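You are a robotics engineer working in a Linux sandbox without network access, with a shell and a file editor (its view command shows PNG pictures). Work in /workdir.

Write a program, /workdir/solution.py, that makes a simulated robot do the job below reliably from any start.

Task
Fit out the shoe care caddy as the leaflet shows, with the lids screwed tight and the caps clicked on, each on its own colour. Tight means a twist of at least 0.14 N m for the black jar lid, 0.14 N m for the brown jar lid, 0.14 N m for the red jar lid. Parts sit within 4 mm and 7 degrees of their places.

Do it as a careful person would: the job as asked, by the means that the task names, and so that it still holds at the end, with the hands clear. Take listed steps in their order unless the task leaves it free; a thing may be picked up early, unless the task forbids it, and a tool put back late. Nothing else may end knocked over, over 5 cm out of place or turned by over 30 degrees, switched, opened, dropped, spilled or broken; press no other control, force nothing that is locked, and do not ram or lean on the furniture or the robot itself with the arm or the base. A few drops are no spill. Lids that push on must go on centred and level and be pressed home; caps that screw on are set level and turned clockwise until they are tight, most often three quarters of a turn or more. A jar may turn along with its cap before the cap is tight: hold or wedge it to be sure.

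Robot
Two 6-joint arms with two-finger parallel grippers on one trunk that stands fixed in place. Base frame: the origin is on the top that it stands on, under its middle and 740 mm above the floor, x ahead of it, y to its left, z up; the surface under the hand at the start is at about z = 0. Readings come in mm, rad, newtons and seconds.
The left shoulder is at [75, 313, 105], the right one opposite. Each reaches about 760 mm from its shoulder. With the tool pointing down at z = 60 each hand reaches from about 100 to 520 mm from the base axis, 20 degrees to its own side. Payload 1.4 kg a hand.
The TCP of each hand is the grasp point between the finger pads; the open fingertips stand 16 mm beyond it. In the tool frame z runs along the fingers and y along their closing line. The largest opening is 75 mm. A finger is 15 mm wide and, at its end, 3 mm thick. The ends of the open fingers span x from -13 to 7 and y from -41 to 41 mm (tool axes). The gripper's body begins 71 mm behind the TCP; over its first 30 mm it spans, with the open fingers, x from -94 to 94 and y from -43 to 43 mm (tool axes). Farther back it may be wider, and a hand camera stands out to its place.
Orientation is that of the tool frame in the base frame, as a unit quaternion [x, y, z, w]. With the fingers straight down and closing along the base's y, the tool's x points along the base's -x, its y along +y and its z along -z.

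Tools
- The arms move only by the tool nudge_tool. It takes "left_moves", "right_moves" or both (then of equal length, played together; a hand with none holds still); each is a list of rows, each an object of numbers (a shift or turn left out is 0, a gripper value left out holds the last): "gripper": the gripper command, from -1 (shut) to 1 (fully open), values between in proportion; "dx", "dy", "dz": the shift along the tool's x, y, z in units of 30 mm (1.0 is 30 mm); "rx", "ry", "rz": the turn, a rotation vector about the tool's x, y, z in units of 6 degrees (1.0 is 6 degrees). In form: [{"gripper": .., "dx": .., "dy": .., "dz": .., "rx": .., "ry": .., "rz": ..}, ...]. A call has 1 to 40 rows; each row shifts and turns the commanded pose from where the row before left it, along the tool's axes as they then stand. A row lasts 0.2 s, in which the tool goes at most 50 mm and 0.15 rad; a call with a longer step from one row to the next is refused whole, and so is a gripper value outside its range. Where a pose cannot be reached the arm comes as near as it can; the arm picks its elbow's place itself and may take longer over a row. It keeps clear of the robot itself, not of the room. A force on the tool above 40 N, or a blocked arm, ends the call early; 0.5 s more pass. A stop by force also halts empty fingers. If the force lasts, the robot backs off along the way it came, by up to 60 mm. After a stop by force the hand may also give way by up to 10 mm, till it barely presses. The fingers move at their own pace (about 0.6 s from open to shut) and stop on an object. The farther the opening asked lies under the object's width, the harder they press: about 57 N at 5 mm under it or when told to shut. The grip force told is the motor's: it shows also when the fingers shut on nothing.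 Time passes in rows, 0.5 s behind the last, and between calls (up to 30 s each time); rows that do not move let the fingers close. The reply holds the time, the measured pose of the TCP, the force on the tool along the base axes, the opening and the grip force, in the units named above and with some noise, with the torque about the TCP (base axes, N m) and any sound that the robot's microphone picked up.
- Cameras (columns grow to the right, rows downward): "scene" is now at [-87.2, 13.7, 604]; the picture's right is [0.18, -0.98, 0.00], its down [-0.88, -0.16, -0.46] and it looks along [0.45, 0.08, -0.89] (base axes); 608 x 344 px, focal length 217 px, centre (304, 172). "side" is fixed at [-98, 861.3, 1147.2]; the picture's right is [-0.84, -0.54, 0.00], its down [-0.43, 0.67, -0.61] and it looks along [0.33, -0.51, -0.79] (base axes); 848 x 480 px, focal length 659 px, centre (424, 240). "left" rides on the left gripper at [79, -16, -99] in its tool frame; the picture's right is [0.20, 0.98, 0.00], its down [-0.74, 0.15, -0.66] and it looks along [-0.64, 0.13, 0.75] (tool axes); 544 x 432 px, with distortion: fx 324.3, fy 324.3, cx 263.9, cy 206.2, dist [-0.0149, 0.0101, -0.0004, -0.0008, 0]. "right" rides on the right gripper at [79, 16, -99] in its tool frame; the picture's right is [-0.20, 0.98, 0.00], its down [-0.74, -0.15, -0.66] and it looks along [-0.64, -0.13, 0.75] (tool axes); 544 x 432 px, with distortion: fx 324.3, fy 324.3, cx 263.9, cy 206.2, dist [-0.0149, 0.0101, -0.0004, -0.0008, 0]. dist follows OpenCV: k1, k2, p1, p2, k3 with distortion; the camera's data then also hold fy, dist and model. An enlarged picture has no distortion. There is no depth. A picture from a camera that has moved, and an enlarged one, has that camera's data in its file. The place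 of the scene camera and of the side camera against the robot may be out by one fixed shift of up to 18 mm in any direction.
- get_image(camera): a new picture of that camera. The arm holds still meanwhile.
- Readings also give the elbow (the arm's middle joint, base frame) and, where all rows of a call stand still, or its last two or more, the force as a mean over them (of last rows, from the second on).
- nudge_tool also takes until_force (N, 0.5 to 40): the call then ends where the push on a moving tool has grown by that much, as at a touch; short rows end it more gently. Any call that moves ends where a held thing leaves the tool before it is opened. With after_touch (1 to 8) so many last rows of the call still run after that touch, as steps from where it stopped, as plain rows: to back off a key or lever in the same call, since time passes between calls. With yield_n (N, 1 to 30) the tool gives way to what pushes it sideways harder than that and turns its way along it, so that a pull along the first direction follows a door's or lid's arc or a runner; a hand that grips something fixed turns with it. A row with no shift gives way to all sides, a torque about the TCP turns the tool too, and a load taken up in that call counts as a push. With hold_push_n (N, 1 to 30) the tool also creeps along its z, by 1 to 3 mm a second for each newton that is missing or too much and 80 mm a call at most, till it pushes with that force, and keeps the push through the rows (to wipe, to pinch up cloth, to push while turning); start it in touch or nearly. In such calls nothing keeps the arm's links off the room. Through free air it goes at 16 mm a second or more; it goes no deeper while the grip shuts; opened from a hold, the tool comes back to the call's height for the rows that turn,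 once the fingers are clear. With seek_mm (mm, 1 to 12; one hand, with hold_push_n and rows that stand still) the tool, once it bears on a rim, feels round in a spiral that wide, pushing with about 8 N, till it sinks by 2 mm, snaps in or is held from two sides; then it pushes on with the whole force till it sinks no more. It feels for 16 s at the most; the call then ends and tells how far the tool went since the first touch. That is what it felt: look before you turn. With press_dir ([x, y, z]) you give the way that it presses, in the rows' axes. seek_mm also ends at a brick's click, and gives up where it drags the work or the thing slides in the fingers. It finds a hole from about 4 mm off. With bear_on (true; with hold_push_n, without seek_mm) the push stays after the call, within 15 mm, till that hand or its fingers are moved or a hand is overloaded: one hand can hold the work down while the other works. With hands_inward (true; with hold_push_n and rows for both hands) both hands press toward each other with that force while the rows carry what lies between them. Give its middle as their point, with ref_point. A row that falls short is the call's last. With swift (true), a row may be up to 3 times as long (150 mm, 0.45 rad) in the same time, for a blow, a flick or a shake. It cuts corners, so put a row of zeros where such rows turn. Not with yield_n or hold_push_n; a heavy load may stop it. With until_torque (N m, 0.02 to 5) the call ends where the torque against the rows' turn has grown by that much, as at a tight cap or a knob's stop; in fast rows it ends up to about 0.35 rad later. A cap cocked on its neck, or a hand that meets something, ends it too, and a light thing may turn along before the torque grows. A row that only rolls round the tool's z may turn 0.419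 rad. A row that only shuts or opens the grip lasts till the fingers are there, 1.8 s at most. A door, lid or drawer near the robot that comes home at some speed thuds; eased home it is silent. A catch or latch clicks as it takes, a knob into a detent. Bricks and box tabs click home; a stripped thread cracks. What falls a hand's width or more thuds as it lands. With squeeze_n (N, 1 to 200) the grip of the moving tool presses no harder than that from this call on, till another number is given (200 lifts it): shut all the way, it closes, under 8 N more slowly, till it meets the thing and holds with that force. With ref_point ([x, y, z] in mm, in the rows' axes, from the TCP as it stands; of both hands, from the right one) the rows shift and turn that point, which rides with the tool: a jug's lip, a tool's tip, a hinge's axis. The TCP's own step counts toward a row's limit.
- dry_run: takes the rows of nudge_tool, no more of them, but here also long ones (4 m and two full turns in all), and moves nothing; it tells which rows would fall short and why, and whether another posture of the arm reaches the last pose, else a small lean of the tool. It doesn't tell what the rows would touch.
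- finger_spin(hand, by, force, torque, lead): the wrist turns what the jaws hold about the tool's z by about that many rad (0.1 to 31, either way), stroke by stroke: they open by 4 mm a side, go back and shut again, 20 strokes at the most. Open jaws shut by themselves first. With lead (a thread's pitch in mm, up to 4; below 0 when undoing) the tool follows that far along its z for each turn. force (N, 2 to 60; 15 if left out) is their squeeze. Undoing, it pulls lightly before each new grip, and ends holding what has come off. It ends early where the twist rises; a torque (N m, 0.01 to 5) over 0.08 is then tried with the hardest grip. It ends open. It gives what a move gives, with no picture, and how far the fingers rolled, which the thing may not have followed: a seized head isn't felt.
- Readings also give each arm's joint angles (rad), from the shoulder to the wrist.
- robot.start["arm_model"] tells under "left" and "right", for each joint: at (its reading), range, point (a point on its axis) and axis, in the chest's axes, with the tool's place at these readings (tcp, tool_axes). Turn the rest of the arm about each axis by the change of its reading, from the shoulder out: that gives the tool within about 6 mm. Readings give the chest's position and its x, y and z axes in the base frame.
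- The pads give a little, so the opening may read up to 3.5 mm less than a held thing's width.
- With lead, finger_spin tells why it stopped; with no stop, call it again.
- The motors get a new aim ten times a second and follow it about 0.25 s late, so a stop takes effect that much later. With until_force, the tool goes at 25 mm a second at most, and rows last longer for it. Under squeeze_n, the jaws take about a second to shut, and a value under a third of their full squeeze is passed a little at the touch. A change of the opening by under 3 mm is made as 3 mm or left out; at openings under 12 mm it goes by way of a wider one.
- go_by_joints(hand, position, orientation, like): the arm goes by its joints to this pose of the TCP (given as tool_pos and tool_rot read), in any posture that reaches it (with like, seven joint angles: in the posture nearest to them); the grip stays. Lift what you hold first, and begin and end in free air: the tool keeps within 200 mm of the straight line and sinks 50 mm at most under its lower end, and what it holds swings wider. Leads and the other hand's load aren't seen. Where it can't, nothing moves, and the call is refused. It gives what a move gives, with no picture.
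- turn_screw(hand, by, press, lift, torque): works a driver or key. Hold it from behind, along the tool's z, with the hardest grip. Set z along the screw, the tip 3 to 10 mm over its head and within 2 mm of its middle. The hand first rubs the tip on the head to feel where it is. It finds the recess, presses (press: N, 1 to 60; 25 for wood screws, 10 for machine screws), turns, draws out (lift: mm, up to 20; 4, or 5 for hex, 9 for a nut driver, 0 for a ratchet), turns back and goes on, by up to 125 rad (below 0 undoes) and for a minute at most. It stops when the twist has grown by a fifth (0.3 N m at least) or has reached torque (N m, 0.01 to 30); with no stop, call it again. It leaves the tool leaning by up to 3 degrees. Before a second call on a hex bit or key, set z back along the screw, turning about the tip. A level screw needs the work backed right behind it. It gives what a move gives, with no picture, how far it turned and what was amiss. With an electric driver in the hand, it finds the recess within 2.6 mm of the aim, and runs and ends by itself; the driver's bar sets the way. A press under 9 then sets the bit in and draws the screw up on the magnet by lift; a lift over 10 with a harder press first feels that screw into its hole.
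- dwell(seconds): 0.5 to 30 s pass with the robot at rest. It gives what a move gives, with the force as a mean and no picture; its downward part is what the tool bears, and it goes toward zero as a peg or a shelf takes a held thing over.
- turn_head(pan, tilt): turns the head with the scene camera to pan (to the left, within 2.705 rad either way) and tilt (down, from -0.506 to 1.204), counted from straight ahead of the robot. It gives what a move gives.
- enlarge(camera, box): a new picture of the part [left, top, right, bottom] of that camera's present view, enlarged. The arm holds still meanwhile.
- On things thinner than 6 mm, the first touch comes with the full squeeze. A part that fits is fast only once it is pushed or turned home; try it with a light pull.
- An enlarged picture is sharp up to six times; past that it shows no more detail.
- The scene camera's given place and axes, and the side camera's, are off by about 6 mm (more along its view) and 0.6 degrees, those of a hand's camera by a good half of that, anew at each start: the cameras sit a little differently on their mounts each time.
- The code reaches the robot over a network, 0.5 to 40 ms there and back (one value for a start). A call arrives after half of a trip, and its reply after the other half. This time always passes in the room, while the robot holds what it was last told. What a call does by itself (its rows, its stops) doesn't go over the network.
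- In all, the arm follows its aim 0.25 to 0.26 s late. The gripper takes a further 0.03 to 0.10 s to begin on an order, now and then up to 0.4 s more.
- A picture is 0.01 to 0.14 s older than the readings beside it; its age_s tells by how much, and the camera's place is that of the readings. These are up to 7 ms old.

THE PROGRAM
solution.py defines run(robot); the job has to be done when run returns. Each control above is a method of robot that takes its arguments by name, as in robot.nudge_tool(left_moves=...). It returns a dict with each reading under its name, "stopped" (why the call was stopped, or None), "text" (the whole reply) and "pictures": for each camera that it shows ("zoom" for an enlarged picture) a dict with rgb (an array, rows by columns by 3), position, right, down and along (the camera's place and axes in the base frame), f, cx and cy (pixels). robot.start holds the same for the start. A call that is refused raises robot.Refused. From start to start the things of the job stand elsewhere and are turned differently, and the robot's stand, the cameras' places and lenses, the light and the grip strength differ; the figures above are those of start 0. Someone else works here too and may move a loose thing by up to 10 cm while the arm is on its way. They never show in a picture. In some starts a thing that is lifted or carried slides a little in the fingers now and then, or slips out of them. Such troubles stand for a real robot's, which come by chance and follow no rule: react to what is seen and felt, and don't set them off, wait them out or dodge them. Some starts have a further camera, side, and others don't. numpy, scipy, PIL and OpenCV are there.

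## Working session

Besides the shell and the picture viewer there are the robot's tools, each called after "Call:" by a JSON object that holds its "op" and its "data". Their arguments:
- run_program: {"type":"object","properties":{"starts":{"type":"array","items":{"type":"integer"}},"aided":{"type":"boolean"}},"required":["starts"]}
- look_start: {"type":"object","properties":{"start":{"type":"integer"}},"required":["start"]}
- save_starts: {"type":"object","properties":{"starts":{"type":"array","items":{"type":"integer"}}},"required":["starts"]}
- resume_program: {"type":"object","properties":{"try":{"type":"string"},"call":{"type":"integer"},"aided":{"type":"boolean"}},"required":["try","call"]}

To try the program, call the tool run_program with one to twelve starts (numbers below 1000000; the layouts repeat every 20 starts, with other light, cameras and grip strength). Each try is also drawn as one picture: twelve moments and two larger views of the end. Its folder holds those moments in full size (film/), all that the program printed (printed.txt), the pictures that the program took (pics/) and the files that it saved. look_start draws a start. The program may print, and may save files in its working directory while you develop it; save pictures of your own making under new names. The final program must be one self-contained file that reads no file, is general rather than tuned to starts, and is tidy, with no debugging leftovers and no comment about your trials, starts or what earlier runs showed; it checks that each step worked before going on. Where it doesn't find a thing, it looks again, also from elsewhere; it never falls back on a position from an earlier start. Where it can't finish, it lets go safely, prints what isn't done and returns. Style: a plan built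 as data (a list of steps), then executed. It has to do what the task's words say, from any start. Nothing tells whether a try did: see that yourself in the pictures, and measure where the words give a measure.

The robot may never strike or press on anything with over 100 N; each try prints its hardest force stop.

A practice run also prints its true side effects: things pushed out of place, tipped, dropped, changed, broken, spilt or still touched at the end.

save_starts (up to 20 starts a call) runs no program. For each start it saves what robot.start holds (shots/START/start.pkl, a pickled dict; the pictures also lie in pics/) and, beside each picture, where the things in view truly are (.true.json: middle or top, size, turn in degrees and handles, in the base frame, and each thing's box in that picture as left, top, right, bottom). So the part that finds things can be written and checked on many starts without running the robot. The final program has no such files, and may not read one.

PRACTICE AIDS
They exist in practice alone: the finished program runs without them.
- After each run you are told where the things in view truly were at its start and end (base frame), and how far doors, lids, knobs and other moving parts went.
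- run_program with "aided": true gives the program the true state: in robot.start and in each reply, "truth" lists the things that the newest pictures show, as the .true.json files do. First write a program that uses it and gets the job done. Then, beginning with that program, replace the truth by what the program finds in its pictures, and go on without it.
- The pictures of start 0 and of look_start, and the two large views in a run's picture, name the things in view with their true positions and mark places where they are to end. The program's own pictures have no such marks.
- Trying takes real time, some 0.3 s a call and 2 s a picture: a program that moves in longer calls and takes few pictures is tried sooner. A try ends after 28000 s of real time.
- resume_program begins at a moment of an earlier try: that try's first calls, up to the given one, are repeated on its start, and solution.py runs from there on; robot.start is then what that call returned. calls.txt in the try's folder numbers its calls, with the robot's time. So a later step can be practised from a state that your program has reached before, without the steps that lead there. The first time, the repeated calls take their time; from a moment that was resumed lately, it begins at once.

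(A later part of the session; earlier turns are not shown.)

```bash
cd /workdir/dev; cat models.py parts.py
```

```text
from vision import *
from dataclasses import dataclass, replace
from functools import lru_cache

# ------------------------------------------------------------------ models
# Sizes in mm.  Each thing's frame is at the middle of its underside.

PAINT = {"red": ((198, 48, 55), (142, 26, 27)), "brown": ((166, 89, 42), (130, 64, 27)),
         "black": ((48, 45, 48), (30, 25, 25)), "white": ((228, 218, 212), (212, 202, 192)),
         "blue": ((47, 86, 149), (29, 64, 123))}
WALNUT, WALNUT_FLOOR = ((130, 82, 58), (78, 42, 26)), ((80, 46, 31), (80, 46, 31))
BEECH, BRISTLE = ((232, 210, 158), (182, 141, 88)), ((231, 211, 159), (168, 134, 94))
BRASS, AMBER = ((220, 185, 80), (62, 28, 6)), ((225, 182, 85), (218, 150, 30))
FELT, SPONGE = ((122, 115, 117), (90, 85, 87)), ((98, 89, 81), (80, 73, 68))
HOLDER, CHOCK = ((205, 155, 95), (145, 98, 55)), ((140, 86, 44), (95, 55, 26))
TUB, PAPER = ((228, 218, 205), (205, 194, 182)), ((228, 218, 210), (228, 218, 210))
DARK = ((50, 46, 46), (50, 46, 46))
ANY = (np.nan,) * 3
BOTH = (-1, 1)
FLOOR, RIM, MAT_TOP = 8.0, 50.0, 8.0


def socket(x, y, z0, z1, colour):
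    """The four walls of a slot for the shoe horn."""
    return ([(box(x - 15.9, x + 15.9, y + s * 4.3, y + s * 6.65, z0, z1), colour) for s in BOTH]
            + [(box(x + s * 13.5, x + s * 15.9, y - 4.3, y + 4.3, z0, z1), colour) for s in BOTH])


def caddy_shape():
    x, y = 142.3, 87.3
    blocks = [(box(-x, x, -y, y, 0, FLOOR), WALNUT_FLOOR), *socket(20, 49, FLOOR, 36.3, WALNUT)]
    for s in BOTH:
        blocks += [(box(-150, 150, s * y, s * 95, 0, RIM), WALNUT), (box(s * x, s * 150, -y, y, 0, RIM), WALNUT)]
        for t in BOTH:
            blocks.append((box(s * x, s * (x - 5), t * 3.5, t * 8, FLOOR, 48.7), WALNUT))
            blocks += [(box(u * 47.5 + t * 3.5, u * 47.5 + t * 7.8, s * y, s * (y - 5), FLOOR, 48.7), WALNUT)
                       for u in BOTH]
    tubes = [(x, -45, 25.6, 29.8, FLOOR, 17.6, WALNUT) for x in (-95, 0, 95)]
    tubes += [(x, 49, 8.2, 12.2, FLOOR, 37.6, BRASS) for x in (-117, -22, 73)]
    tubes += [(x, 49, 15.5, 19.4, FLOOR, 25.6, WALNUT) for x in (-76, 114)]
    return Shape(blocks, tubes, step=3)


def rack_shape():
    blocks = [(box(-145, 145, -215, 24.5, 0, MAT_TOP), FELT), *socket(100, -177, MAT_TOP, 36.3, HOLDER)]
    blocks += [(box(s * 64.4, s * 80, y + t * 3.5, y + t * 8.1, MAT_TOP, 21.6), CHOCK)
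               for s in BOTH for t in BOTH for y in (0, -55, -110)]
    return Shape(blocks, [(x, -177, 9.9, 12.2, MAT_TOP, 38.2, HOLDER) for x in (35, -35, -105)])


def mat_shape():
    return Shape([(box(-120.5, 120.5, -120, 120, 0, MAT_TOP), FELT)], step=5)


def tub_shape(a, b, height, cloth_height, cloth):
    levels = ((7, 0), (0, height))
    walls = [[(t * (a - c), s * (b - c - w), z) for t in BOTH for c, z in levels for w in (0, 6)] for s in BOTH]
    walls += [[(s * (a - c - w), t * (b - c - 6), z) for t in BOTH for c, z in levels for w in (0, 6)] for s in BOTH]
    heap = box(35 - a, a - 35, 20 - b, b - 20, 0, cloth_height)
    return Shape([(wall, TUB) for wall in walls], step=5,
                 vague=[(heap, (cloth, cloth)), (box(7 - a, a - 7, 7 - b, b - 7, 0, 4), (TUB[1], TUB[1]))])


def leaflet_shape():
    foot, rest = ([(0.553 * z + d, y, z) for z in span for y in (-212, 212) for d in (0, 4)]
                  for span in ((0, 60), (60, 266)))
    return Shape([(foot, PAPER)], step=5, vague=[(rest, ANY)])


def divider_shape():
    blocks = [box(-86, -3.7, -3, 3, 0, 42), box(3.7, 86, -3, 3, 0, 42), box(-3.7, 3.7, -3, 3, 0, 21)]
    return Shape([(block, BEECH) for block in blocks], step=3, glossy=True)


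def mirrored(outline):
    return [(s * x, z) for x, z in outline for s in BOTH]


def panel_shape():
    blocks = [box(-43.9, 43.9, -3, 3, 0, 42), plate(mirrored([(111, 42), (92.5, 70)]), 6),
              plate(mirrored([(75.2, 96), (62, 116)]), 6)]
    for s in BOTH:
        blocks += [box(s * 51.1, s * 141, -3, 3, 0, 42), box(s * 43.9, s * 51.1, -3, 3, 21.5, 42),
                   plate([(s * 42.5, 70), (s * 42.5, 96), (s * 75.2, 96), (s * 92.5, 70)], 6)]
        for z, t in ((70, 1), (96, -1)):
            blocks += [plate([(s * 42.5, z), (s * (42.5 - a), z + t * b), (s * 39.8, z + t * 2.7)], 6)
                       for a, b in ((8, 0), (0, 8))]
    return Shape([(block, BEECH) for block in blocks], glossy=True)


def horn_shape():
    outlines = [(11, 0), (11, 40)], [(11, 40), (17.7, 92), (15, 105), (7, 112)]
    return Shape([(plate(mirrored(outline), 4), AMBER) for outline in outlines], step=2.5, glossy=True)


def turned(*sections):
    return Shape(tubes=[(0, 0, *section) for section in sections], step=2.5)


def dauber_shape(paint):
    return turned((0, 7.65, 0, 82, paint), (0, 12, 82, 94, paint), (0, 12.2, 94, 103, BRISTLE),
                  (0, 13.1, 103, 112, BRISTLE))


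def jar_shape(paint):
    return turned((0, 22, 0, 1.2, ANY), (0, 25, 1.2, 8, paint), (0, 25, 8, 28, ANY), (0, 25, 28, 33.5, (paint[1], paint[1])),
                  (19.3, 21.9, 33.5, 46, PAINT["white"]), (0, 19.3, 33.5, 46, paint))


def lid_shape(paint):
    return turned((23, 26.2, 0, 12.5, paint), (0, 26.2, 12.5, 14.5, paint))


def bottle_shape(paint):
    paint = (paint[1], paint[1])
    return turned((0, 15, 1.2, 37, paint), (0, 15, 37, 56, ANY), (0, 15, 56, 73, paint),
                  (0, 11.6, 73, 85.5, paint), (0, 9.8, 85.5, 93, SPONGE), (0, 12, 0, 1.2, ANY))


def cap_shape(paint):
    return turned((12, 14.9, 0, 22, paint), (0, 14.9, 22, 24, paint))


# A finger's sections from the tip back: z, x from, x to, inner face, outer face.
FINGER = np.array([(15.6, -5.5, 6.0, 0.0, 3.2), (-6.4, -27.7, 5.4, 1.2, 7.0), (-28.4, -46.8, 4.9, 2.5, 16.1),
                   (-48.4, -70.0, 4.3, 3.6, 25.0), (-62.4, -90.0, 3.9, 4.3, 25.0)])


@lru_cache(maxsize=None)
def gripper_shape(opening):
    blocks = [([(x, s * (opening / 2 + y), z) for z, *span in FINGER[k:k + 2] for x in span[:2] for y in span[2:]], DARK)
              for k in range(len(FINGER) - 1) for s in BOTH]
    body = [(box(-92, 4, -66, 66, -90, -57), DARK), (box(-76, -12, -32, 32, -200, -90), DARK)]
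    body.append((box(-12, 85, -18, 18, -150, -112), DARK))
    return Shape(blocks, step=2.5, vague=body)


LINKS = [Shape(vague=[(box(-45, 45, -48, 48, -40, length + 40), ANY)]) for length in (UPPER, FORE, WRIST)]
from belief import *

# ------------------------------------------------------------------- parts

PAD = np.array([-2.0, 0.0, 8.0])  # the middle of the finger pads, in the tool's frame


@dataclass(frozen=True)
class Kind:
    build: object  # makes the shape
    width: float  # between the fingers
    spots: tuple  # (x, z) where the pads may take it, the best first
    depth: float  # how far it goes into or onto its seat
    squeeze: float = 200.0
    round: bool = True
    stands: bool = True  # on the bare table


DIVIDER = Kind(divider_shape, 6.0, ((28, 29), (45, 29), (-15, 29), (-45, 29)), 42.0, round=False, stands=False)
PANEL = Kind(panel_shape, 6.0, ((0, 104), (62, 84), (-62, 84), (85, 58), (-85, 58)), 42.0, round=False, stands=False)
HORN = Kind(horn_shape, 4.0, ((0, 90),), 28.3, round=False, stands=False)
JAR = Kind(jar_shape, 50.0, ((0, 27),), 9.6)
LID = Kind(lid_shape, 52.4, ((0, 10.5), (0, 12.5)), 11.0)
BOTTLE = Kind(bottle_shape, 30.0, ((0, 60), (0, 45)), 17.6)
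CAP = Kind(cap_shape, 29.8, ((0, 14), (0, 17)), 19.0)
DAUBER = Kind(dauber_shape, 25.0, ((0, 96),), 29.6, stands=False)


@dataclass(frozen=True)
class Step:
    """One line of the leaflet: a part, what it goes on, and where on that."""
    name: str
    kind: Kind
    colour: str
    base: str
    seat: tuple  # x, y, z and turn (degrees) in the base's frame
    action: str = "insert"
    racked: tuple = None  # x and y of its holder on the rack


PLAN = [
    Step("first divider", DIVIDER, None, "caddy", (-47.5, 0, FLOOR, 90), racked=(0, -55)),
    Step("second divider", DIVIDER, None, "caddy", (47.5, 0, FLOOR, 90), racked=(0, -110)),
    Step("handle panel", PANEL, None, "caddy", (0, 0, FLOOR, 0), racked=(0, 0)),
    Step("black jar", JAR, "black", "caddy", (-95, -45, FLOOR, 0)),
    Step("brown jar", JAR, "brown", "caddy", (0, -45, FLOOR, 0)),
    Step("red jar", JAR, "red", "caddy", (95, -45, FLOOR, 0)),
    Step("black lid", LID, "black", "black jar", (0, 0, 35, 0), "screw"),
    Step("brown lid", LID, "brown", "brown jar", (0, 0, 35, 0), "screw"),
    Step("red lid", LID, "red", "red jar", (0, 0, 35, 0), "screw"),
    Step("white bottle", BOTTLE, "white", "caddy", (-76, 49, FLOOR, 0)),
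    Step("blue bottle", BOTTLE, "blue", "caddy", (114, 49, FLOOR, 0)),
    Step("white cap", CAP, "white", "white bottle", (0, 0, 74, 0), "click"),
    Step("blue cap", CAP, "blue", "blue bottle", (0, 0, 74, 0), "click"),
    Step("black dauber", DAUBER, "black", "caddy", (-117, 49, FLOOR, 0), racked=(-35, -177)),
    Step("brown dauber", DAUBER, "brown", "caddy", (-22, 49, FLOOR, 0), racked=(35, -177)),
    Step("red dauber", DAUBER, "red", "caddy", (73, 49, FLOOR, 0), racked=(-105, -177)),
    Step("shoe horn", HORN, None, "caddy", (20, 49, FLOOR, 0), racked=(100, -177)),
]


class Part(Thing):
    def __init__(self, belief, step):
        kind = step.kind
        super().__init__(belief, step.name, kind.build(PAINT[step.colour]) if step.colour else kind.build())
        self.step, self.kind, self.done = step, kind, False
        self.seat = pose(step.seat[:3], rot("z", deg(step.seat[3])))
        sides = np.vstack([self.shape.edges(np.array(eye))[0] for eye in ((FAR, 0, 0), (0, FAR, 0))])
        self.skin = sides[np.unique((sides // 7).astype(int), axis=0, return_index=True)[1]]

    def spread(self, shift, turn):
        """As spread_of; a round part's turn about its own axis is of no interest."""
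        return spread_of(shift, np.broadcast_to(turn, 3) * [1, 1, 0.01 if self.kind.round else 1])

    def resting(self, xy, axes, level):
        """The pose with these axes whose middle is over xy and that touches the level."""
        lowest = (np.vstack(self.shape.corners) @ axes[2]).min()
        return pose([*(xy - (axes @ self.shape.middle)[:2]), level - lowest], axes)

    def attitudes(self):
        """The ways it can stand or lie on a flat top, the likeliest first."""
        turns = [rot("z", a) for a in np.arange(0, 2 * np.pi, deg(15))]
        lying = [turn @ rot("x", np.pi / 2) for turn in turns]
        if not self.kind.round:
            return [turns[:12], lying]
        return [[np.eye(3)], lying, [rot("x", np.pi)]]
```

```bash
cd /workdir/dev; cat belief.py planning.py
```

```text
from models import *
from scipy.linalg import block_diag

# ------------------------------------------------------------------ belief
# The arms' readings, the cameras' places and the things' poses are all a little
# wrong.  One extended Kalman filter corrects them together from the pictures.


def spread_of(shift, turn):
    """Covariance of a twist from its standard deviations in mm and degrees."""
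    return np.diag(np.square(np.r_[np.broadcast_to(shift, 3), deg(np.broadcast_to(turn, 3))]))


class Belief:
    def __init__(self):
        self.cover, self.members = np.zeros((0, 0)), []

    def enrol(self, member, cover):
        member.slot = slice(len(self.cover), len(self.cover) + len(cover))
        self.cover = block_diag(self.cover, cover)
        self.members.append(member)

    def redefine(self, slot, jacobian, noise):
        """The error in slot becomes a linear function of all errors, plus noise."""
        rows = jacobian @ self.cover
        self.cover[slot, :], self.cover[:, slot] = rows, rows.T
        self.cover[slot, slot] = rows @ jacobian.T + noise

    def relative(self, viewer, thing):
        """The thing's pose seen from the viewer, with the Jacobian and covariance of its twist."""
        (eye, eye_jacobian), (frame, jacobian) = viewer.where(), thing.where()
        jacobian = jacobian - adjoint(inv(frame) @ eye) @ eye_jacobian
        return inv(eye) @ frame, jacobian, jacobian @ self.cover @ jacobian.T + spread_of(0.02, 0.005)

    def absorb(self, camera, thing, fitted, information, trust=1.0):
        """Take in a pose that was fitted with the present belief as its prior."""
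        expected, _, spread = self.relative(camera, thing)
        pull = trust * np.linalg.solve(spread, twist_of(expected, fitted))
        weight, total = trust * information, np.zeros(len(self.cover))
        for _ in range(3):
            expected, jacobian, spread = self.relative(camera, thing)
            gain = self.cover @ jacobian.T @ np.linalg.inv(np.eye(6) + weight @ spread)
            step = gain @ (weight @ (twist_of(expected, fitted) + jacobian @ total) + pull) - total
            for member in self.members:
                member.correct(step[member.slot])
            total += step
        self.cover -= gain @ weight @ jacobian @ self.cover
        self.cover = (self.cover + self.cover.T) / 2


class Node:
    """An uncertain pose, in the room or riding on a parent."""

    def __init__(self, belief, local, spread, parent=None):
        self.belief, self.local, self.parent = belief, local, parent
        belief.enrol(self, spread)

    @property
    def frame(self):
        return self.local if self.parent is None else self.parent.frame @ self.local

    def where(self):
        """The pose in the room, and how its twist depends on all errors."""
        jacobian = np.zeros((6, len(self.belief.cover)))
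        jacobian[:, self.slot] = np.eye(6)
        if self.parent is None:
            return self.local, jacobian
        base, base_jacobian = self.parent.where()
        return base @ self.local, jacobian + adjoint(inv(self.local)) @ base_jacobian

    def correct(self, step):
        self.local = nudged(self.local, step)

    def loosen(self, spread):
        self.belief.cover[self.slot, self.slot] += spread

    def put(self, local, spread, parent=None):
        """Forget the pose and begin anew."""
        self.local, self.parent = local, parent
        self.belief.redefine(self.slot, np.zeros((6, len(self.belief.cover))), spread)

    def ride(self, parent, spread):
        """Keep the present pose, but go with another parent (None: the room) from now on."""
        local, jacobian = self.where() if parent is None else self.belief.relative(parent, self)[:2]
        self.belief.redefine(self.slot, jacobian, spread)
        self.local, self.parent = local, parent


class Thing(Node):
    def __init__(self, belief, name, shape):
        super().__init__(belief, np.eye(4), np.zeros((6, 6)))
        self.name, self.shape, self.known = name, shape, False


class Arm:
    """An arm's readings, and a model of how far they are from the truth: an offset
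    of each joint, the sag of three joints, and a rest that changes as it moves."""

    REST = spread_of(1.2, 0.25)
    MOUNT = {"left": (-0.59897, -0.48817, 1.30398), "right": (-0.51452, -0.63244, 1.6899)}

    def __init__(self, belief, hand):
        self.belief, self.hand = belief, hand
        self.errors, self.q, self.reading, self.opening, self.load = np.zeros(15), None, None, 75.0, None
        self.aimed = None  # what it would read in free air under its present command
        belief.enrol(self, block_diag(np.diag(deg([3, 3, 3, 3, 3, 4.5, 1, 1, 1]) ** 2), self.REST))
        mount = pose([79.1, -16.4 * SIDE[hand], -98.9], expm(self.MOUNT[hand]))
        self.camera = Node(belief, mount, spread_of([2.5, 2.5, 4.5], 0.3), self)

    def read(self, reply):
        hand, before = self.hand, self.q
        self.reading = pose(reply[hand + "_tool_pos"], Rotation.from_quat(reply[hand + "_tool_rot"]).as_matrix())
        self.opening, self.force = reply[hand + "_grip_width"], np.array(reply[hand + "_force"])
        self.moment = np.array(reply[hand + "_moment"])
        self.q = inverse(hand, self.reading)
        if self.q is None:
            self.q = joints_of(hand, reply[hand + "_joint angles"])
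        moved = 0.0 if before is None else np.linalg.norm(self.q - before)
        if moved > 0.003:
            keep, rest = 0.985 * np.exp(-moved / 1.2), slice(self.slot.start + 9, self.slot.stop)
            jacobian = keep * np.eye(len(self.belief.cover))[rest]
            self.belief.redefine(rest, jacobian, (1 - keep ** 2) * self.REST)
            self.errors[9:] *= keep

    def bends(self, q):
        """How the true joint angles depend on the offsets and sags."""
        upper, fore, hand = np.sin(q[1]), np.sin(q[1] + q[2] - FORE_BEND), np.sin(q[1] + q[2] + q[3])
        levers = [upper + 0.7 * fore + 0.2 * hand, fore + 0.3 * hand, hand]
        return np.c_[np.eye(6), np.eye(6)[:, 1:4] * levers]

    def actual(self, q):
        return q + self.bends(q) @ self.errors[:9]

    def tool_at(self, q):
        return nudged(forward(self.hand, self.actual(q)), self.errors[9:])

    def joints_for(self, tool):
        """The readings at which the tool truly has this pose, or None."""
        actual = inverse(self.hand, nudged(tool, -self.errors[9:]))
        if actual is None:
            return None
        return actual - self.bends(actual - self.errors[:6]) @ self.errors[:9]

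    @property
    def frame(self):
        return self.tool_at(self.q)

    def where(self):
        frame = self.frame
        _, points, spins = chain(self.hand, self.actual(self.q))
        by_joint = np.vstack([(np.cross(spins, frame[:3, 3] - points) @ frame[:3, :3]).T, (spins @ frame[:3, :3]).T])
        jacobian = np.zeros((6, len(self.belief.cover)))
        jacobian[:, self.slot] = np.c_[by_joint @ self.bends(self.q), np.eye(6)]
        return frame, jacobian

    def correct(self, step):
        self.errors += step

    @property
    def shape(self):
        return gripper_shape(round(self.opening * 2) / 2)

    def links(self):
        """Rough bodies for the upper arm, the forearm and the wrist."""
        _, points, spins = chain(self.hand, self.actual(self.q))
        ways = unit(np.diff(points[1:5], axis=0))
        return [(shape, pose(point, np.array([np.cross(spins[1], way), spins[1], way]).T))
                for shape, point, way in zip(LINKS, points[1:], ways)]
from parts import *

# ---------------------------------------------------------------- planning

ROOM = 2.0  # the least clearance at a grasp
LEEWAY = 16.0  # the least clearance on the way
STAND = Shape(tubes=[(0, 0, 0, 55, 0, 70, DARK), (-20, 0, 0, 45, 70, 300, DARK), (-60, 0, 0, 60, 300, 600, DARK)],
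              vague=[(box(15, 105, s * 195, s * 405, 0, 10), DARK) for s in BOTH], step=FAR)


@lru_cache(maxsize=None)
def gripper_skin(opening):
    """Points on the fingers and balls that fill the gripper: x, y, z and radius."""
    balls = [(x, y, -83, 12) for x in (-82, -63, -44, -25, -6) for y in (-33, -11, 11, 33)]
    balls += [(-44, 0, z, 36) for z in (-118, -150)] + [(x, 0, -110, 14) for x in (5, 30, 55)] + [(79, 0, -104, 30)]
    for z in np.linspace(FINGER[0, 0], FINGER[-1, 0], 14):
        x0, x1, inner, outer = (np.interp(-z, -FINGER[:, 0], column) for column in FINGER.T[1:])
        for s in BOTH:
            balls += [(x, s * (opening / 2 + outer), z, 0) for x in np.linspace(x0, x1, int((x1 - x0) / 9) + 2)]
            balls += [(x, s * (opening / 2 + inner), z, 0) for x in (x0, x1)]
    return np.array(balls, float)


def arm_skin(arm, q, opening, load=None):
    """The balls that fill the arm at these readings; load is a part and its pose in the hand."""
    tool, points, spins = chain(arm.hand, arm.actual(q))
    hand = gripper_skin(round(opening))
    elbow, knuckle, wrist = points[2:5]
    balls = [np.c_[apply(tool, hand[:, :3]), hand[:, 3]],
             np.c_[[wrist, wrist + 55 * spins[4], knuckle, 0.7 * knuckle + 0.3 * elbow], [42, 38, 50, 42]]]
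    if load:
        balls.append(np.c_[apply(tool @ load[1], load[0].skin), np.zeros(len(load[0].skin))])
    return np.vstack(balls)


def clearances(balls, bodies):
    """The gap between the balls and the table, and each body that is near them."""
    gaps = [(balls[:, 2] - balls[:, 3]).min()]
    for shape, frame in bodies:
        local = (balls[:, :3] - frame[:3, 3]) @ frame[:3, :3]
        near = np.maximum(shape.low - local, local - shape.high).max(1) < balls[:, 3] + 25
        if near.any():
            gaps.append((shape.distance(local[near]) - balls[near, 3]).min())
    return np.array(gaps)


def own_room(hand, q):
    """The gap between the hand and the upper arm or its foot."""
    tool, points, _ = chain(hand, q)
    balls, gaps = apply(tool, [(79, -16 * SIDE[hand], -119), (-36, 0, -54)]), []
    for a, b, girth in ((points[1], points[2], 0), (points[0] * [1, 1, 0], points[0], 10)):
        share = np.clip((balls - a) @ (b - a) / ((b - a) @ (b - a)), 0, 1)
        gaps.append(np.linalg.norm(balls - a - share[:, None] * (b - a), axis=1) - [66, 112] - girth)
    return np.min(gaps)


def awkwardness(arm, q):
    """A cost for joint angles; infinite when they are out of reach."""
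    if slack(q) < 0.03:
        return np.inf
    room = own_room(arm.hand, q) if q[2] > 1.8 else FAR
    if room < 11:
        return np.inf
    return (2 * np.exp(-slack(q) / 0.08) + 4 * np.exp(-(q[2] - LOW[2]) / 0.25) + 8 * np.exp(-room / 12)
            + 0.4 * q[4] ** 2 + 0.1 * q[5] ** 2)


@dataclass
class Stance:
    """Where the tool is as it takes or sets down a part, and the ways there."""
    rest: np.ndarray  # the part's pose
    tool: np.ndarray
    back: np.ndarray  # the open hand, drawn back
    lifted: np.ndarray  # the hand with the part lifted clear
    cost: float
    sweep: float = 0.0  # how far the hand can turn a lid from here


@dataclass
class Leg:
    """One carry of a part, from a stance to a stance."""
    arm: Arm
    hold: np.ndarray  # the part's pose in the hand
    source: Stance
    target: Stance
    cost: float
    base: Thing = None  # what the part is set on; None for the table
    seat: np.ndarray = None  # its pose there


def holds(part, lying):
    """The poses that a part may have in the hand, with their costs, the best first."""
    tilts = range(-170, 181, 10) if lying else range(-20, 51, 10)
    found = [(0.3 * rank + min(((tilt - 15) / 35) ** 2, 1.5), inv(pose([x, 0, z], tool_axes(0, deg(tilt))) @ pose(-PAD)))
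             for rank, (x, z) in enumerate(part.kind.spots) for tilt in tilts]
    return sorted(found, key=lambda entry: entry[0])


def twins(part, rest):
    """The poses in which a part looks the same and can be taken with a level grip."""
    if not part.kind.round:
        return [rest, rest @ pose(rotation=rot("z", np.pi))]
    if abs(rest[2, 2]) > 0.7:
        level, turns = -np.arctan2(rest[1, 0], rest[0, 0]) * np.sign(rest[2, 2]), np.arange(36) * 10
    else:
        level, turns = np.arctan2(rest[2, 1], rest[2, 0]), (0, 180, 12, -12, 168, 192)
    return [rest @ pose(rotation=rot("z", level + deg(turn))) for turn in turns]


def stand_off(part, hold):
    """How far the hand draws back for its fingertips to clear the part."""
    points = apply(hold, part.skin)
    return float(np.clip(32 - points[np.abs(points[:, 0]) < 30, 2].min(), 40, 75))


class Planner:
    """Finds grasps and ways for one part among the bodies around it."""

    def __init__(self, part, bodies):
        self.part, self.bodies = part, [*bodies, (STAND, np.eye(4))]
        self.memory = {}

    def crowding(self, arm, tool, opening, extra=()):
        """A cost for how near the hand comes to other things; infinite when it touches."""
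        gaps = clearances(arm_skin(arm, arm.joints_for(tool), opening), [*self.bodies, *extra])
        return np.inf if gaps.min() < ROOM else float(np.sum(4 * np.exp(-gaps / 4)))

    def options(self, arm, hold, rest, rise):
        """The stances for each twin of the pose, with only the cost of their joint angles."""
        back = pose([0, 0, -stand_off(self.part, hold)])
        for twin in twins(self.part, rest):
            tool = twin @ inv(hold)
            stance = Stance(twin, tool, tool @ back, shifted(tool, rise * UP), np.inf)
            if tool[2, 2] < 0.35:
                stance.cost = awkwardness(arm, arm.joints_for(tool))
            if stance.cost < np.inf:
                ends = (awkwardness(arm, arm.joints_for(end)) for end in (stance.back, stance.lifted))
                stance.cost = max(stance.cost, *ends)
            yield stance

    def stance(self, arm, hold, rest, rise, margin, near=None):
        """The best stance at a pose of the part, or None; margin is the fingers' gap
        to the part when open, and near is a pose of the tool to keep close to."""
        options = [s for s in self.options(arm, hold, rest, rise) if s.cost < np.inf]
        for stance in options:
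            stance.cost += 0 if near is None else 3 * gap(stance.tool, near)[1]
        best, opening = None, self.part.kind.width + 2 * margin
        for stance in sorted(options, key=lambda s: s.cost):
            if best and stance.cost >= best.cost:
                break
            stance.cost += self.crowding(arm, stance.tool, opening, [(self.part.shape, stance.rest)])
            if stance.cost < (best.cost if best else np.inf):
                ways = (blend(stance.tool, stance.back, 0.4), stance.back, blend(stance.tool, stance.lifted, 0.5),
                        stance.lifted)
                stance.cost += max(self.crowding(arm, tool, opening) for tool in ways)
            if stance.cost < (best.cost if best else np.inf):
                best = stance
        return best

    def turning_stance(self, arm, hold, rest, rise, margin):
        """The stance from which the hand can turn a lid farthest clockwise, or None."""
        options, opening = list(self.options(arm, hold, rest, rise)), self.part.kind.width + 2 * margin
        for stance in options:
            if stance.cost < np.inf:
                stance.cost += self.crowding(arm, stance.tool, opening)
        best, best_cost = None, np.inf
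        for first, stance in enumerate(options):
            for count in range(3, 10):
                costs = [options[first - k].cost for k in range(count + 1)]
                cost = 0.5 * (max(costs) + np.mean(costs)) + 14 / count
                if cost < best_cost and self.crowding(arm, stance.back, opening) < np.inf:
                    best, best_cost = replace(stance, cost=cost, sweep=deg(10 * count)), cost
        return best

    def leg(self, arms, start, goal, lying=False, bound=np.inf):
        """The best carry between two sites, or None.  A site gives the stance for an arm and a hold."""
        best = None
        for arm in arms:
            for number, (cost, hold) in enumerate(holds(self.part, lying)):
                stances = []
                for site in (goal, start):
                    if cost < bound:
                        key = (site, arm.hand, lying, number)
                        if key not in self.memory:
                            self.memory[key] = site(arm, hold)
                        stances.append(self.memory[key])
                        cost += stances[-1].cost if stances[-1] else np.inf
                if cost < bound and self.way(arm, arm.joints_for(stances[1].lifted), arm.joints_for(stances[0].lifted),
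                                             self.part.kind.width, (self.part, hold)):
                    best, bound = Leg(arm, hold, stances[1], stances[0], cost), cost
        return best

    def ladder(self, arm, q, opening, load):
        """Joint angles that climb from q, tipping the hand outward only as far as it has to."""
        def room(joints):
            return clearances(arm_skin(arm, joints, opening, load), self.bodies).min()

        rungs, rooms = [q], [room(q)]
        for _ in range(16):
            tool = arm.tool_at(rungs[-1])
            pivot = apply(tool, load[1][:3, 3] if load else [0, 0, 16])
            swing, options = rot("z", rungs[-1][0]), []
            for tip, inward in ((0, 0), (4, 0), (0, 8), (8, 0), (4, 8), (12, 0), (8, 12), (0, -8), (8, -8), (4, -20)):
                turn = expm(-deg(tip) * swing[:, 1])
                joints = arm.joints_for(pose(pivot + 14 * UP - inward * swing[:, 0] + turn @ (tool[:3, 3] - pivot),
                                             turn @ tool[:3, :3]))
                if (slack(joints) >= min(0.05, slack(rungs[-1])) and joints[2] > min(0.6, rungs[-1][2] - 0.01)
                        and own_room(arm.hand, joints) >= min(15, own_room(arm.hand, rungs[-1]))):
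                    options.append((room(joints), joints))
                    if options[-1][0] >= min(rooms[-1] - 0.5, LEEWAY):
                        break
            best = max(options, key=lambda entry: entry[0], default=(-np.inf, None))
            if best[0] < min(rooms[-1] - 0.5, 4.0):
                break
            rooms.append(best[0])
            rungs.append(best[1])
        return rungs, rooms

    def free(self, arm, a, b, opening, load, leeway):
        count = int(np.abs((b - a) * [500, 500, 400, 280, 220, 160]).max() / 18) + 2
        probes = (a + (b - a) * (k + 1) / count for k in np.argsort(np.arange(1, count) * 0.618 % 1))
        return all(clearances(arm_skin(arm, q, opening, load), self.bodies).min() >= leeway and own_room(arm.hand, q) > 8
                   for q in probes)

    def way(self, arm, start, goal, opening, load=None):
        """Joint angles to pass from start to goal, or None."""
        (up, up_rooms), (down, down_rooms) = (self.ladder(arm, q, opening, load) for q in (start, goal))
        pairs = [(i, j) for i in range(len(up)) for j in range(len(down)) if min(up_rooms[i], down_rooms[j]) >= LEEWAY]
        pairs.sort(key=lambda pair: sum(pair) + 0.5 * max(pair))
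        for i, j in pairs[:40:2] + pairs[40::6] + pairs[-1:]:
            if self.free(arm, up[i], down[j], opening, load, LEEWAY):
                return up[:i + 1] + down[j::-1]
        for i, j in pairs[-1:]:
            high = np.array([(up[i][0] + down[j][0]) / 2, 0.0, 1.3, 0.9, 0.0, (up[i][5] + down[j][5]) / 2])
            if all(self.free(arm, q, high, opening, load, LEEWAY) for q in (up[i], down[j])):
                return up[:i + 1] + [high] + down[j::-1]
        return None
```

```bash
cd /workdir/dev; cat rig.py survey.py
```

```text
from planning import *
from devlog import *  # dev

# --------------------------------------------------------------------- rig


class Trouble(Exception):
    """A step did not go as expected."""


@dataclass
class Fit:
    """A thing's pose as fitted in one view."""
    frame: np.ndarray
    information: np.ndarray
    share: float  # of the expected edges that were found
    count: int  # of the expected edges
    good: bool = False


def rows_between(poses):
    """The rows of nudge_tool that lead from each pose to the next."""
    twists = [twist_of(a, b) / np.repeat([30.0, deg(6)], 3) for a, b in zip(poses, poses[1:])]
    return [dict(zip(("dx", "dy", "dz", "rx", "ry", "rz"), map(float, twist))) for twist in twists]


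def eased(place, pace):
    """Poses along place(0..1) that start and stop gently, at most pace mm apart."""
    probes = [place(share) for share in np.linspace(0, 1, 7)]
    length = 6 * max(max(d, 330 * a) for d, a in map(gap, probes, probes[1:])) / pace
    count = int(np.ceil(length + min(2.0, 0.5 * length) + 1e-6))
    speeds = np.minimum(np.minimum(np.arange(count), np.arange(count)[::-1]) + 1, 3)
    return [place(share) for share in np.cumsum(speeds) / speeds.sum()]


class Rig:
    """The robot with its cameras, and what is known of the things around it."""

    def __init__(self, robot):
        self.robot, self.belief, self.things = robot, Belief(), {}
        self.arms = [Arm(self.belief, hand) for hand in SIDE]
        self.head = Node(self.belief, np.eye(4), np.zeros((6, 6)))
        self.wide = None
        for arm in self.arms:
            arm.read(robot.start)
            arm.aimed = arm.reading

    def call(self, control, **arguments):
        reply = getattr(self.robot, control)(**arguments)
        for arm in self.arms:
            arm.read(reply)
        log_call(self, control, arguments, reply)  # dev
        return reply

    # ---- moving

    def nudge(self, arm, poses, grip=None, touch=False, **options):
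        """One call that leads the arm's reading through these poses; grip is an opening in mm.
        In touch with something, the arm is meant to lag behind its aim."""
        rows = rows_between([arm.aimed, *poses]) or [{}]
        if grip is not None:
            rows[0]["gripper"] = float(np.clip(grip / 37.5 - 1, -1, 1))
        reply = self.call("nudge_tool", **{arm.hand + "_moves": rows}, **options)
        if reply["stopped"] or "hold_push_n" in options:
            arm.aimed = arm.reading
        elif poses:
            scatter = 0.3 + max(np.multiply(gap(arm.aimed, poses[-1]), [1, 300])) / 150
            arm.aimed = blend(poses[-1], arm.reading, 0.0 if touch else min(scatter, 1.0))
        return reply

    def follow(self, arm, stations, grip=None, pace=40.0):
        """Pass through these joint angles in free air."""
        poses = []
        for a, b in zip([arm.q, *stations], stations):
            poses += eased(lambda share: forward(arm.hand, a + share * (b - a)), pace)
        for first in range(0, len(poses), 40):
            stopped = self.nudge(arm, poses[first:first + 40], grip)["stopped"]
            if stopped:
                raise Trouble(f"the {arm.hand} arm was stopped on its way: {stopped}")

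    def aim(self, arm, tool):
        """What the arm reads when its tool truly has this pose."""
        q = arm.joints_for(tool)
        if slack(q) < -0.02:
            raise Trouble(f"the {arm.hand} arm can't reach there")
        return forward(arm.hand, q)

    def glide(self, arm, tool, pace=12.0, grip=None, **options):
        """Take the tool along a straight line to a pose."""
        start = arm.frame @ inv(arm.reading) @ arm.aimed
        poses = eased(lambda share: self.aim(arm, blend(start, tool, share)), max(pace, gap(start, tool)[0] / 30))
        return self.nudge(arm, poses, grip, **options)

    def grip(self, arm, opening, **options):
        return self.nudge(arm, [], opening, **options)

    # ---- looking

    def bodies(self, *without):
        """The shapes and poses of all that is known, but for the given things and arms."""
        found = [(thing.shape, thing.frame) for thing in self.things.values()
                 if thing.known and getattr(thing.parent, "known", True) and thing not in without]
        for arm in self.arms:
            found += [] if arm in without else [(arm.shape, arm.frame), *arm.links()]
        return found

    def view_of(self, camera, picture):
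        view = View(picture, camera.frame)
        view.camera = camera
        balance(view, self.bodies())
        log_view(self, view, picture)  # dev
        return view

    def hand_view(self, arm):
        return self.view_of(arm.camera, self.robot.get_image(camera=arm.hand)["pictures"][arm.hand])

    def head_view(self, point, focal):
        """An enlarged view from the head around a point in the room."""
        self.wide.frame = self.head.frame
        half = self.wide.size / 2 * self.wide.f / focal
        middle = np.clip(self.wide.project(point), half, self.wide.size - half)
        reply = self.robot.enlarge(camera="scene", box=[*map(float, middle - half), *map(float, middle + half)])
        return self.view_of(self.head, reply["pictures"]["zoom"])

    def fit(self, view, thing, doubt=0.0):
        """Fit a thing in a view, starting from the belief with some more doubt."""
        view.frame, frame = view.camera.frame, thing.frame
        spread, others = self.belief.relative(view.camera, thing)[2] + doubt, self.bodies(thing)
        points, tangents = expected_edges(view, thing.shape, frame, others)[:2]
        if len(points) < 8:
            return Fit(frame, np.zeros((6, 6)), 0.0, 0)
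        jacobian = edge_geometry(view, frame, points, tangents)[2]
        blur = np.sqrt(np.mean(np.sum(jacobian @ spread * jacobian, 1)))
        fit = Fit(*align(view, thing.shape, frame, others, spread, (5, 3, 2, 2))) if blur < 2.5 else None
        if fit is None or fit.share < 0.75 and blur > 1.0:
            searched = Fit(*search(view, thing.shape, frame, others, spread))
            fit = searched if fit is None or searched.share > fit.share + 0.03 else fit
        step = twist_of(frame, fit.frame)
        plausible = step @ np.linalg.solve(spread, step) < 36
        fit.good = plausible and fit.share > 0.5 and fit.count >= min(15 + 4 * blur, 150)
        log_fit(self, view, thing, fit, blur, spread)  # dev
        return fit

    def accept(self, view, thing, fit):
        """Correct the belief by a fit.  Neighbouring edges share their errors, so many count little more than a few."""
        view.frame = view.camera.frame
        scale = view.f / np.linalg.norm(apply(fit.frame, thing.shape.middle) - view.frame[:3, 3])
        trust = min(1.0, 40 / fit.count) * 0.5 / (0.25 + (0.25 * scale) ** 2)
        self.belief.absorb(view.camera, thing, inv(view.frame) @ fit.frame, fit.information, min(trust, 1.0))

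    def sight(self, view, thing, doubt=None):
        """Look for a thing where it should be, and take in what is seen."""
        fit = self.fit(view, thing, 0.0 if doubt is None else doubt)
        if fit.good:
            if doubt is not None:
                thing.loosen(doubt)
            self.accept(view, thing, fit)
        return fit
from rig import *

# ------------------------------------------------------------------ survey

def in_axes(frame, spread):
    """A covariance given in the room's axes, in those of a frame."""
    turn = np.kron(np.eye(2), frame[:3, :3].T)
    return turn @ spread @ turn.T


def on_table(thing, frame):
    """The nearest pose flat on the table, and how unsure that is."""
    flat = pose([*frame[:2, 3], 0], rot("z", np.arctan2(frame[1, 0], frame[0, 0])))
    return flat, spread_of([10, 10, 0.2], [0.03, 0.03, 4])


def headings(angles):
    return [rot("z", deg(angle)) for angle in angles]


# The things that stand about: name, shape, the middle and the radius of the part
# of the table to search first, and the headings to try.
FURNISHINGS = [
    ("caddy", caddy_shape(), (310, 60), 220, headings(range(0, 180, 10))),
    ("rack", rack_shape(), (420, 400), 200, headings(range(-110, -69, 5))),
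    ("mat", mat_shape(), (330, -230), 200, headings(range(-16, 17, 8))),
    ("low tub", tub_shape(152.4, 82.7, 51.4, 40, (25, 75, 160)), (340, -480), 140, headings(range(-16, 17, 8))),
    ("high tub", tub_shape(145, 115, 103, 95, (185, 115, 135)), (330, 670), 140, headings(range(-12, 13, 6))),
    ("leaflet", leaflet_shape(), (470, 80), 140, headings(range(-6, 7, 6))),
]
TILES = [(380, -260), (330, 60), (350, 400), (120, -100), (120, 250)]  # enlarged head views that cover the table


class Survey(Rig):
    """Finds the things on the table, and finds out how the cameras and arms sit."""

    def poised(self, arm, swing, radius, height):
        place = np.array([60, 300 * SIDE[arm.hand], height]) + radius * rot("z", swing)[:, 0]
        return inverse(arm.hand, pose(place, tool_axes(swing, deg(25))))

    def parking(self, arm):
        return self.poised(arm, SIDE[arm.hand] * deg(95), 400, 240)

    def travel(self, arm, goal, grip=None):
        """Take the hand and its load to these joint angles, round what is in the way."""
        load = arm.load and (arm.load, arm.load.local)
        planner = Planner(arm.load, self.bodies(arm, arm.load))
        stations = planner.way(arm, arm.q, goal, max(arm.opening, grip or 0), load)
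        if stations is None:
            raise Trouble(f"there is no free way for the {arm.hand} arm")
        self.follow(arm, stations[1:] or [goal], grip)

    def park(self, arm):
        if np.abs(arm.q - self.parking(arm)).max() > 0.2:
            self.travel(arm, self.parking(arm))

    def wake(self):
        """Raise the arms out of the head's view, and see how each camera sits over its fingers."""
        for arm in self.arms:
            self.sight(self.view_of(arm.camera, self.robot.start["pictures"][arm.hand]), arm)
            rungs = Planner(None, []).ladder(arm, arm.q, arm.opening, None)[0]
            self.follow(arm, [*rungs[1:9], self.poised(arm, arm.q[0], 330, 240), self.parking(arm)])
        self.call("turn_head", pan=0.0, tilt=1.0)
        picture = self.robot.get_image(camera="scene")["pictures"]["scene"]
        self.head.put(View(picture).told, spread_of(11, 0.6))
        self.wide = self.view_of(self.head, picture)

    def judge(self, view, thing, frame, settle):
        """Try a thing near a pose: how well it fits the view (0 to 1), and where.
        settle gives the nearest pose in which it can rest, and how unsure that is."""
        score, thing.known = 0.0, True
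        for _ in range(2):
            thing.put(*settle(thing, frame))
            fit = self.fit(view, thing)
            score, frame = fit.share * colour_fit(view, thing.shape, fit.frame, self.bodies(thing)), fit.frame
            if fit.count < 15 or score < 0.15:
                break
        thing.known = False
        return score * min(fit.count / (15 + 0.1 * len(thing.shape.points)), 1), frame

    def adopt(self, view, thing, frame, settle):
        """Take a thing as found; where it stands on the table tells nothing about the camera."""
        thing.put(*settle(thing, frame))
        thing.known = True
        fit = self.fit(view, thing)
        thing.loosen(in_axes(thing.frame, spread_of([100, 100, 0], 0)))
        self.accept(view, thing, fit)

    def find_furnishing(self, thing, middle, radius, axes):
        view, thing.known = self.wide, False
        view.frame = self.head.frame
        frames = scan(view, thing.shape, [pose([*middle, 0], turn) for turn in axes], self.bodies(), radius, 8, 3)
        if frames:
            view = self.head_view(frames[0][:3, 3] if thing.name == "leaflet" else apply(frames[0], thing.shape.middle), 500)
        if thing.name == "caddy":
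            frames += [frame @ pose(rotation=rot("z", np.pi)) for frame in frames]
        trials = [self.judge(view, thing, frame, on_table) for frame in frames]
        log('furnishing', thing.name, [(round(s, 2), f[:2, 3].round()) for s, f in trials])  # dev
        score, frame = max(trials, key=lambda trial: trial[0], default=(0, None))
        if score > 0.15:
            self.adopt(view, thing, frame, on_table)
        return thing.known

    def level_under(self, part, frame):
        """The height of the top that a loose part rests on; None if it is astride the mat's edge."""
        mat = self.things["mat"]
        if not mat.known:
            return 0.0
        local = np.abs(apply(inv(mat.frame) @ frame, np.vstack([part.shape.middle, *part.shape.corners])))[:, :2]
        beyond = (local - mat.shape.high[:2]).max(1)
        return MAT_TOP if beyond[0] < -4 else 0.0 if beyond.min() > 2 else None

    def settled(self, part, frame):
        """The nearest pose in which a part can rest, and how unsure that is."""
        axes = min((a for attitude in part.attitudes() for a in attitude), key=lambda a: -a[2] @ frame[2, :3])
        level, flat = self.level_under(part, frame), frame[:3, :3]
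        if part.kind.round and abs(axes[2, 2]) < 0.5:
            flat = rot("z", np.arctan2(frame[0, 2], -frame[1, 2])) @ rot("x", np.pi / 2)
        else:
            sine = np.cross(flat @ axes[2], UP)
            flat = expm(unit(sine) * np.arcsin(np.linalg.norm(sine))) @ flat
        rest = part.resting(apply(frame, part.shape.middle)[:2], flat, MAT_TOP / 2 if level is None else level)
        room = spread_of([5, 5, 3], [8, 8, 8]) if level is None else spread_of([5, 5, 0.3], [0.1, 0.1, 8])
        keep = np.diag([1, 1, 1, 1, 1, 0.01 if part.kind.round else 1])
        return rest, keep @ in_axes(rest, room) @ keep + spread_of(0.01, 0.001)

    def spot(self, view, part, middle, radius):
        """Search a view for a loose part around a point; True if it is there."""
        part.known, view.frame = False, view.camera.frame
        best, rivals = (0.36, None), self.bodies()
        for attitude, chance in zip(part.attitudes(), (1.0, 0.95, 0.7)):
            frames = [part.resting(np.array(middle[:2]), axes, MAT_TOP / 2) for axes in attitude]
            free = [frame for frame in scan(view, part.shape, frames, rivals, radius, 4, 20)
                    if clearances(np.c_[apply(frame, part.skin), np.zeros(len(part.skin))], rivals).min() > -7]
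            for frame in free[:3]:
                score, frame = self.judge(view, part, frame, self.settled)
                log('   spot', part.name, f'{score:.2f}', frame[:3, 3], frame[2, :3])  # dev
                best = (score * chance, frame) if score * chance > best[0] else best
            if best[0] > (0.8 if part.kind in (BOTTLE, CAP) else 0.5):
                break
        if best[1] is not None:
            self.adopt(view, part, best[1], self.settled)
        return part.known

    def find_parts(self, parts, tiles):
        """Search the table for parts from the head, tile by tile."""
        for part in parts:
            part.known = False
        for tile in tiles:
            missing = [part for part in parts if not part.known]
            view = missing and self.head_view([*tile, 20], 650)
            for part in missing:
                self.spot(view, part, tile, 260)

    def overlook(self, arm, point, turn, tilt):
        """Joint angles at which the hand's camera looks at a point from well above."""
        away = point[:2] - [60, 300 * SIDE[arm.hand]]
        planner, options = Planner(None, self.bodies(arm)), []
        for extra in range(-30, 41, 10):
            for distance in (290, 330, 370, 420, 470):
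                axes = tool_axes(np.arctan2(away[1], away[0]) + deg(turn), deg(tilt + extra))
                camera = pose(rotation=axes) @ arm.camera.local @ pose(rotation=rot("x", -deg(8)))
                q = arm.joints_for(pose(point - distance * camera[:3, 2] - camera[:3, 3], axes))
                cost = awkwardness(arm, q) + abs(extra) / 20 + distance / 200
                if cost < np.inf and clearances(arm_skin(arm, q, 75), planner.bodies).min() > 45:
                    options.append((cost, q))
        return min(options, key=lambda entry: entry[0], default=(None, None))[1]

    def calibrate(self, arm):
        """Look at known things from a few postures, which shows how the arm's readings are off."""
        landmarks = [self.things[name] for name in ("caddy", "rack", "mat") if self.things[name].known]
        own = self.things["rack" if arm.hand == "left" else "mat"]
        caddy = self.things["caddy"]
        for thing, turn, tilt in ((own, 0, 0), (caddy, 30, -10), (caddy, -30, 10)):
            q = self.overlook(arm, apply(thing.frame, thing.shape.middle), turn, tilt) if thing.known else None
            if q is not None:
                self.travel(arm, q)
                view = self.hand_view(arm)
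                self.sight(view, arm)
                for other in sorted(landmarks, key=lambda other: other is not thing):
                    self.sight(view, other)
                log('arm', arm.hand, np.degrees(arm.errors[:9]), arm.errors[9:12])  # dev
        self.park(arm)

    def survey(self):
        for name, shape, *_ in FURNISHINGS:
            self.things[name] = Thing(self.belief, name, shape)
        for step in PLAN:
            self.things[step.name] = Part(self.belief, step)
        parts = [self.things[step.name] for step in PLAN]
        for part in parts:
            if part.step.racked:
                part.put(pose([*part.step.racked, MAT_TOP]), part.spread([0.6, 0.4, 0.2], 0.5), self.things["rack"])
                part.known = True
        self.wake()
        for name, _, middle, radius, axes in FURNISHINGS:
            thing = self.things[name]
            if not self.find_furnishing(thing, middle, radius, axes) and name in ("caddy", "rack"):
                if not self.find_furnishing(thing, (330, 0), 600, headings(range(0, 360, 10))):
                    raise Trouble(f"the {name} is not to be seen")
        loose = [part for kind in (JAR, BOTTLE, LID, CAP) for part in parts if part.kind is kind]
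        self.find_parts(loose, TILES)
        for arm in self.arms:
            self.calibrate(arm)
```

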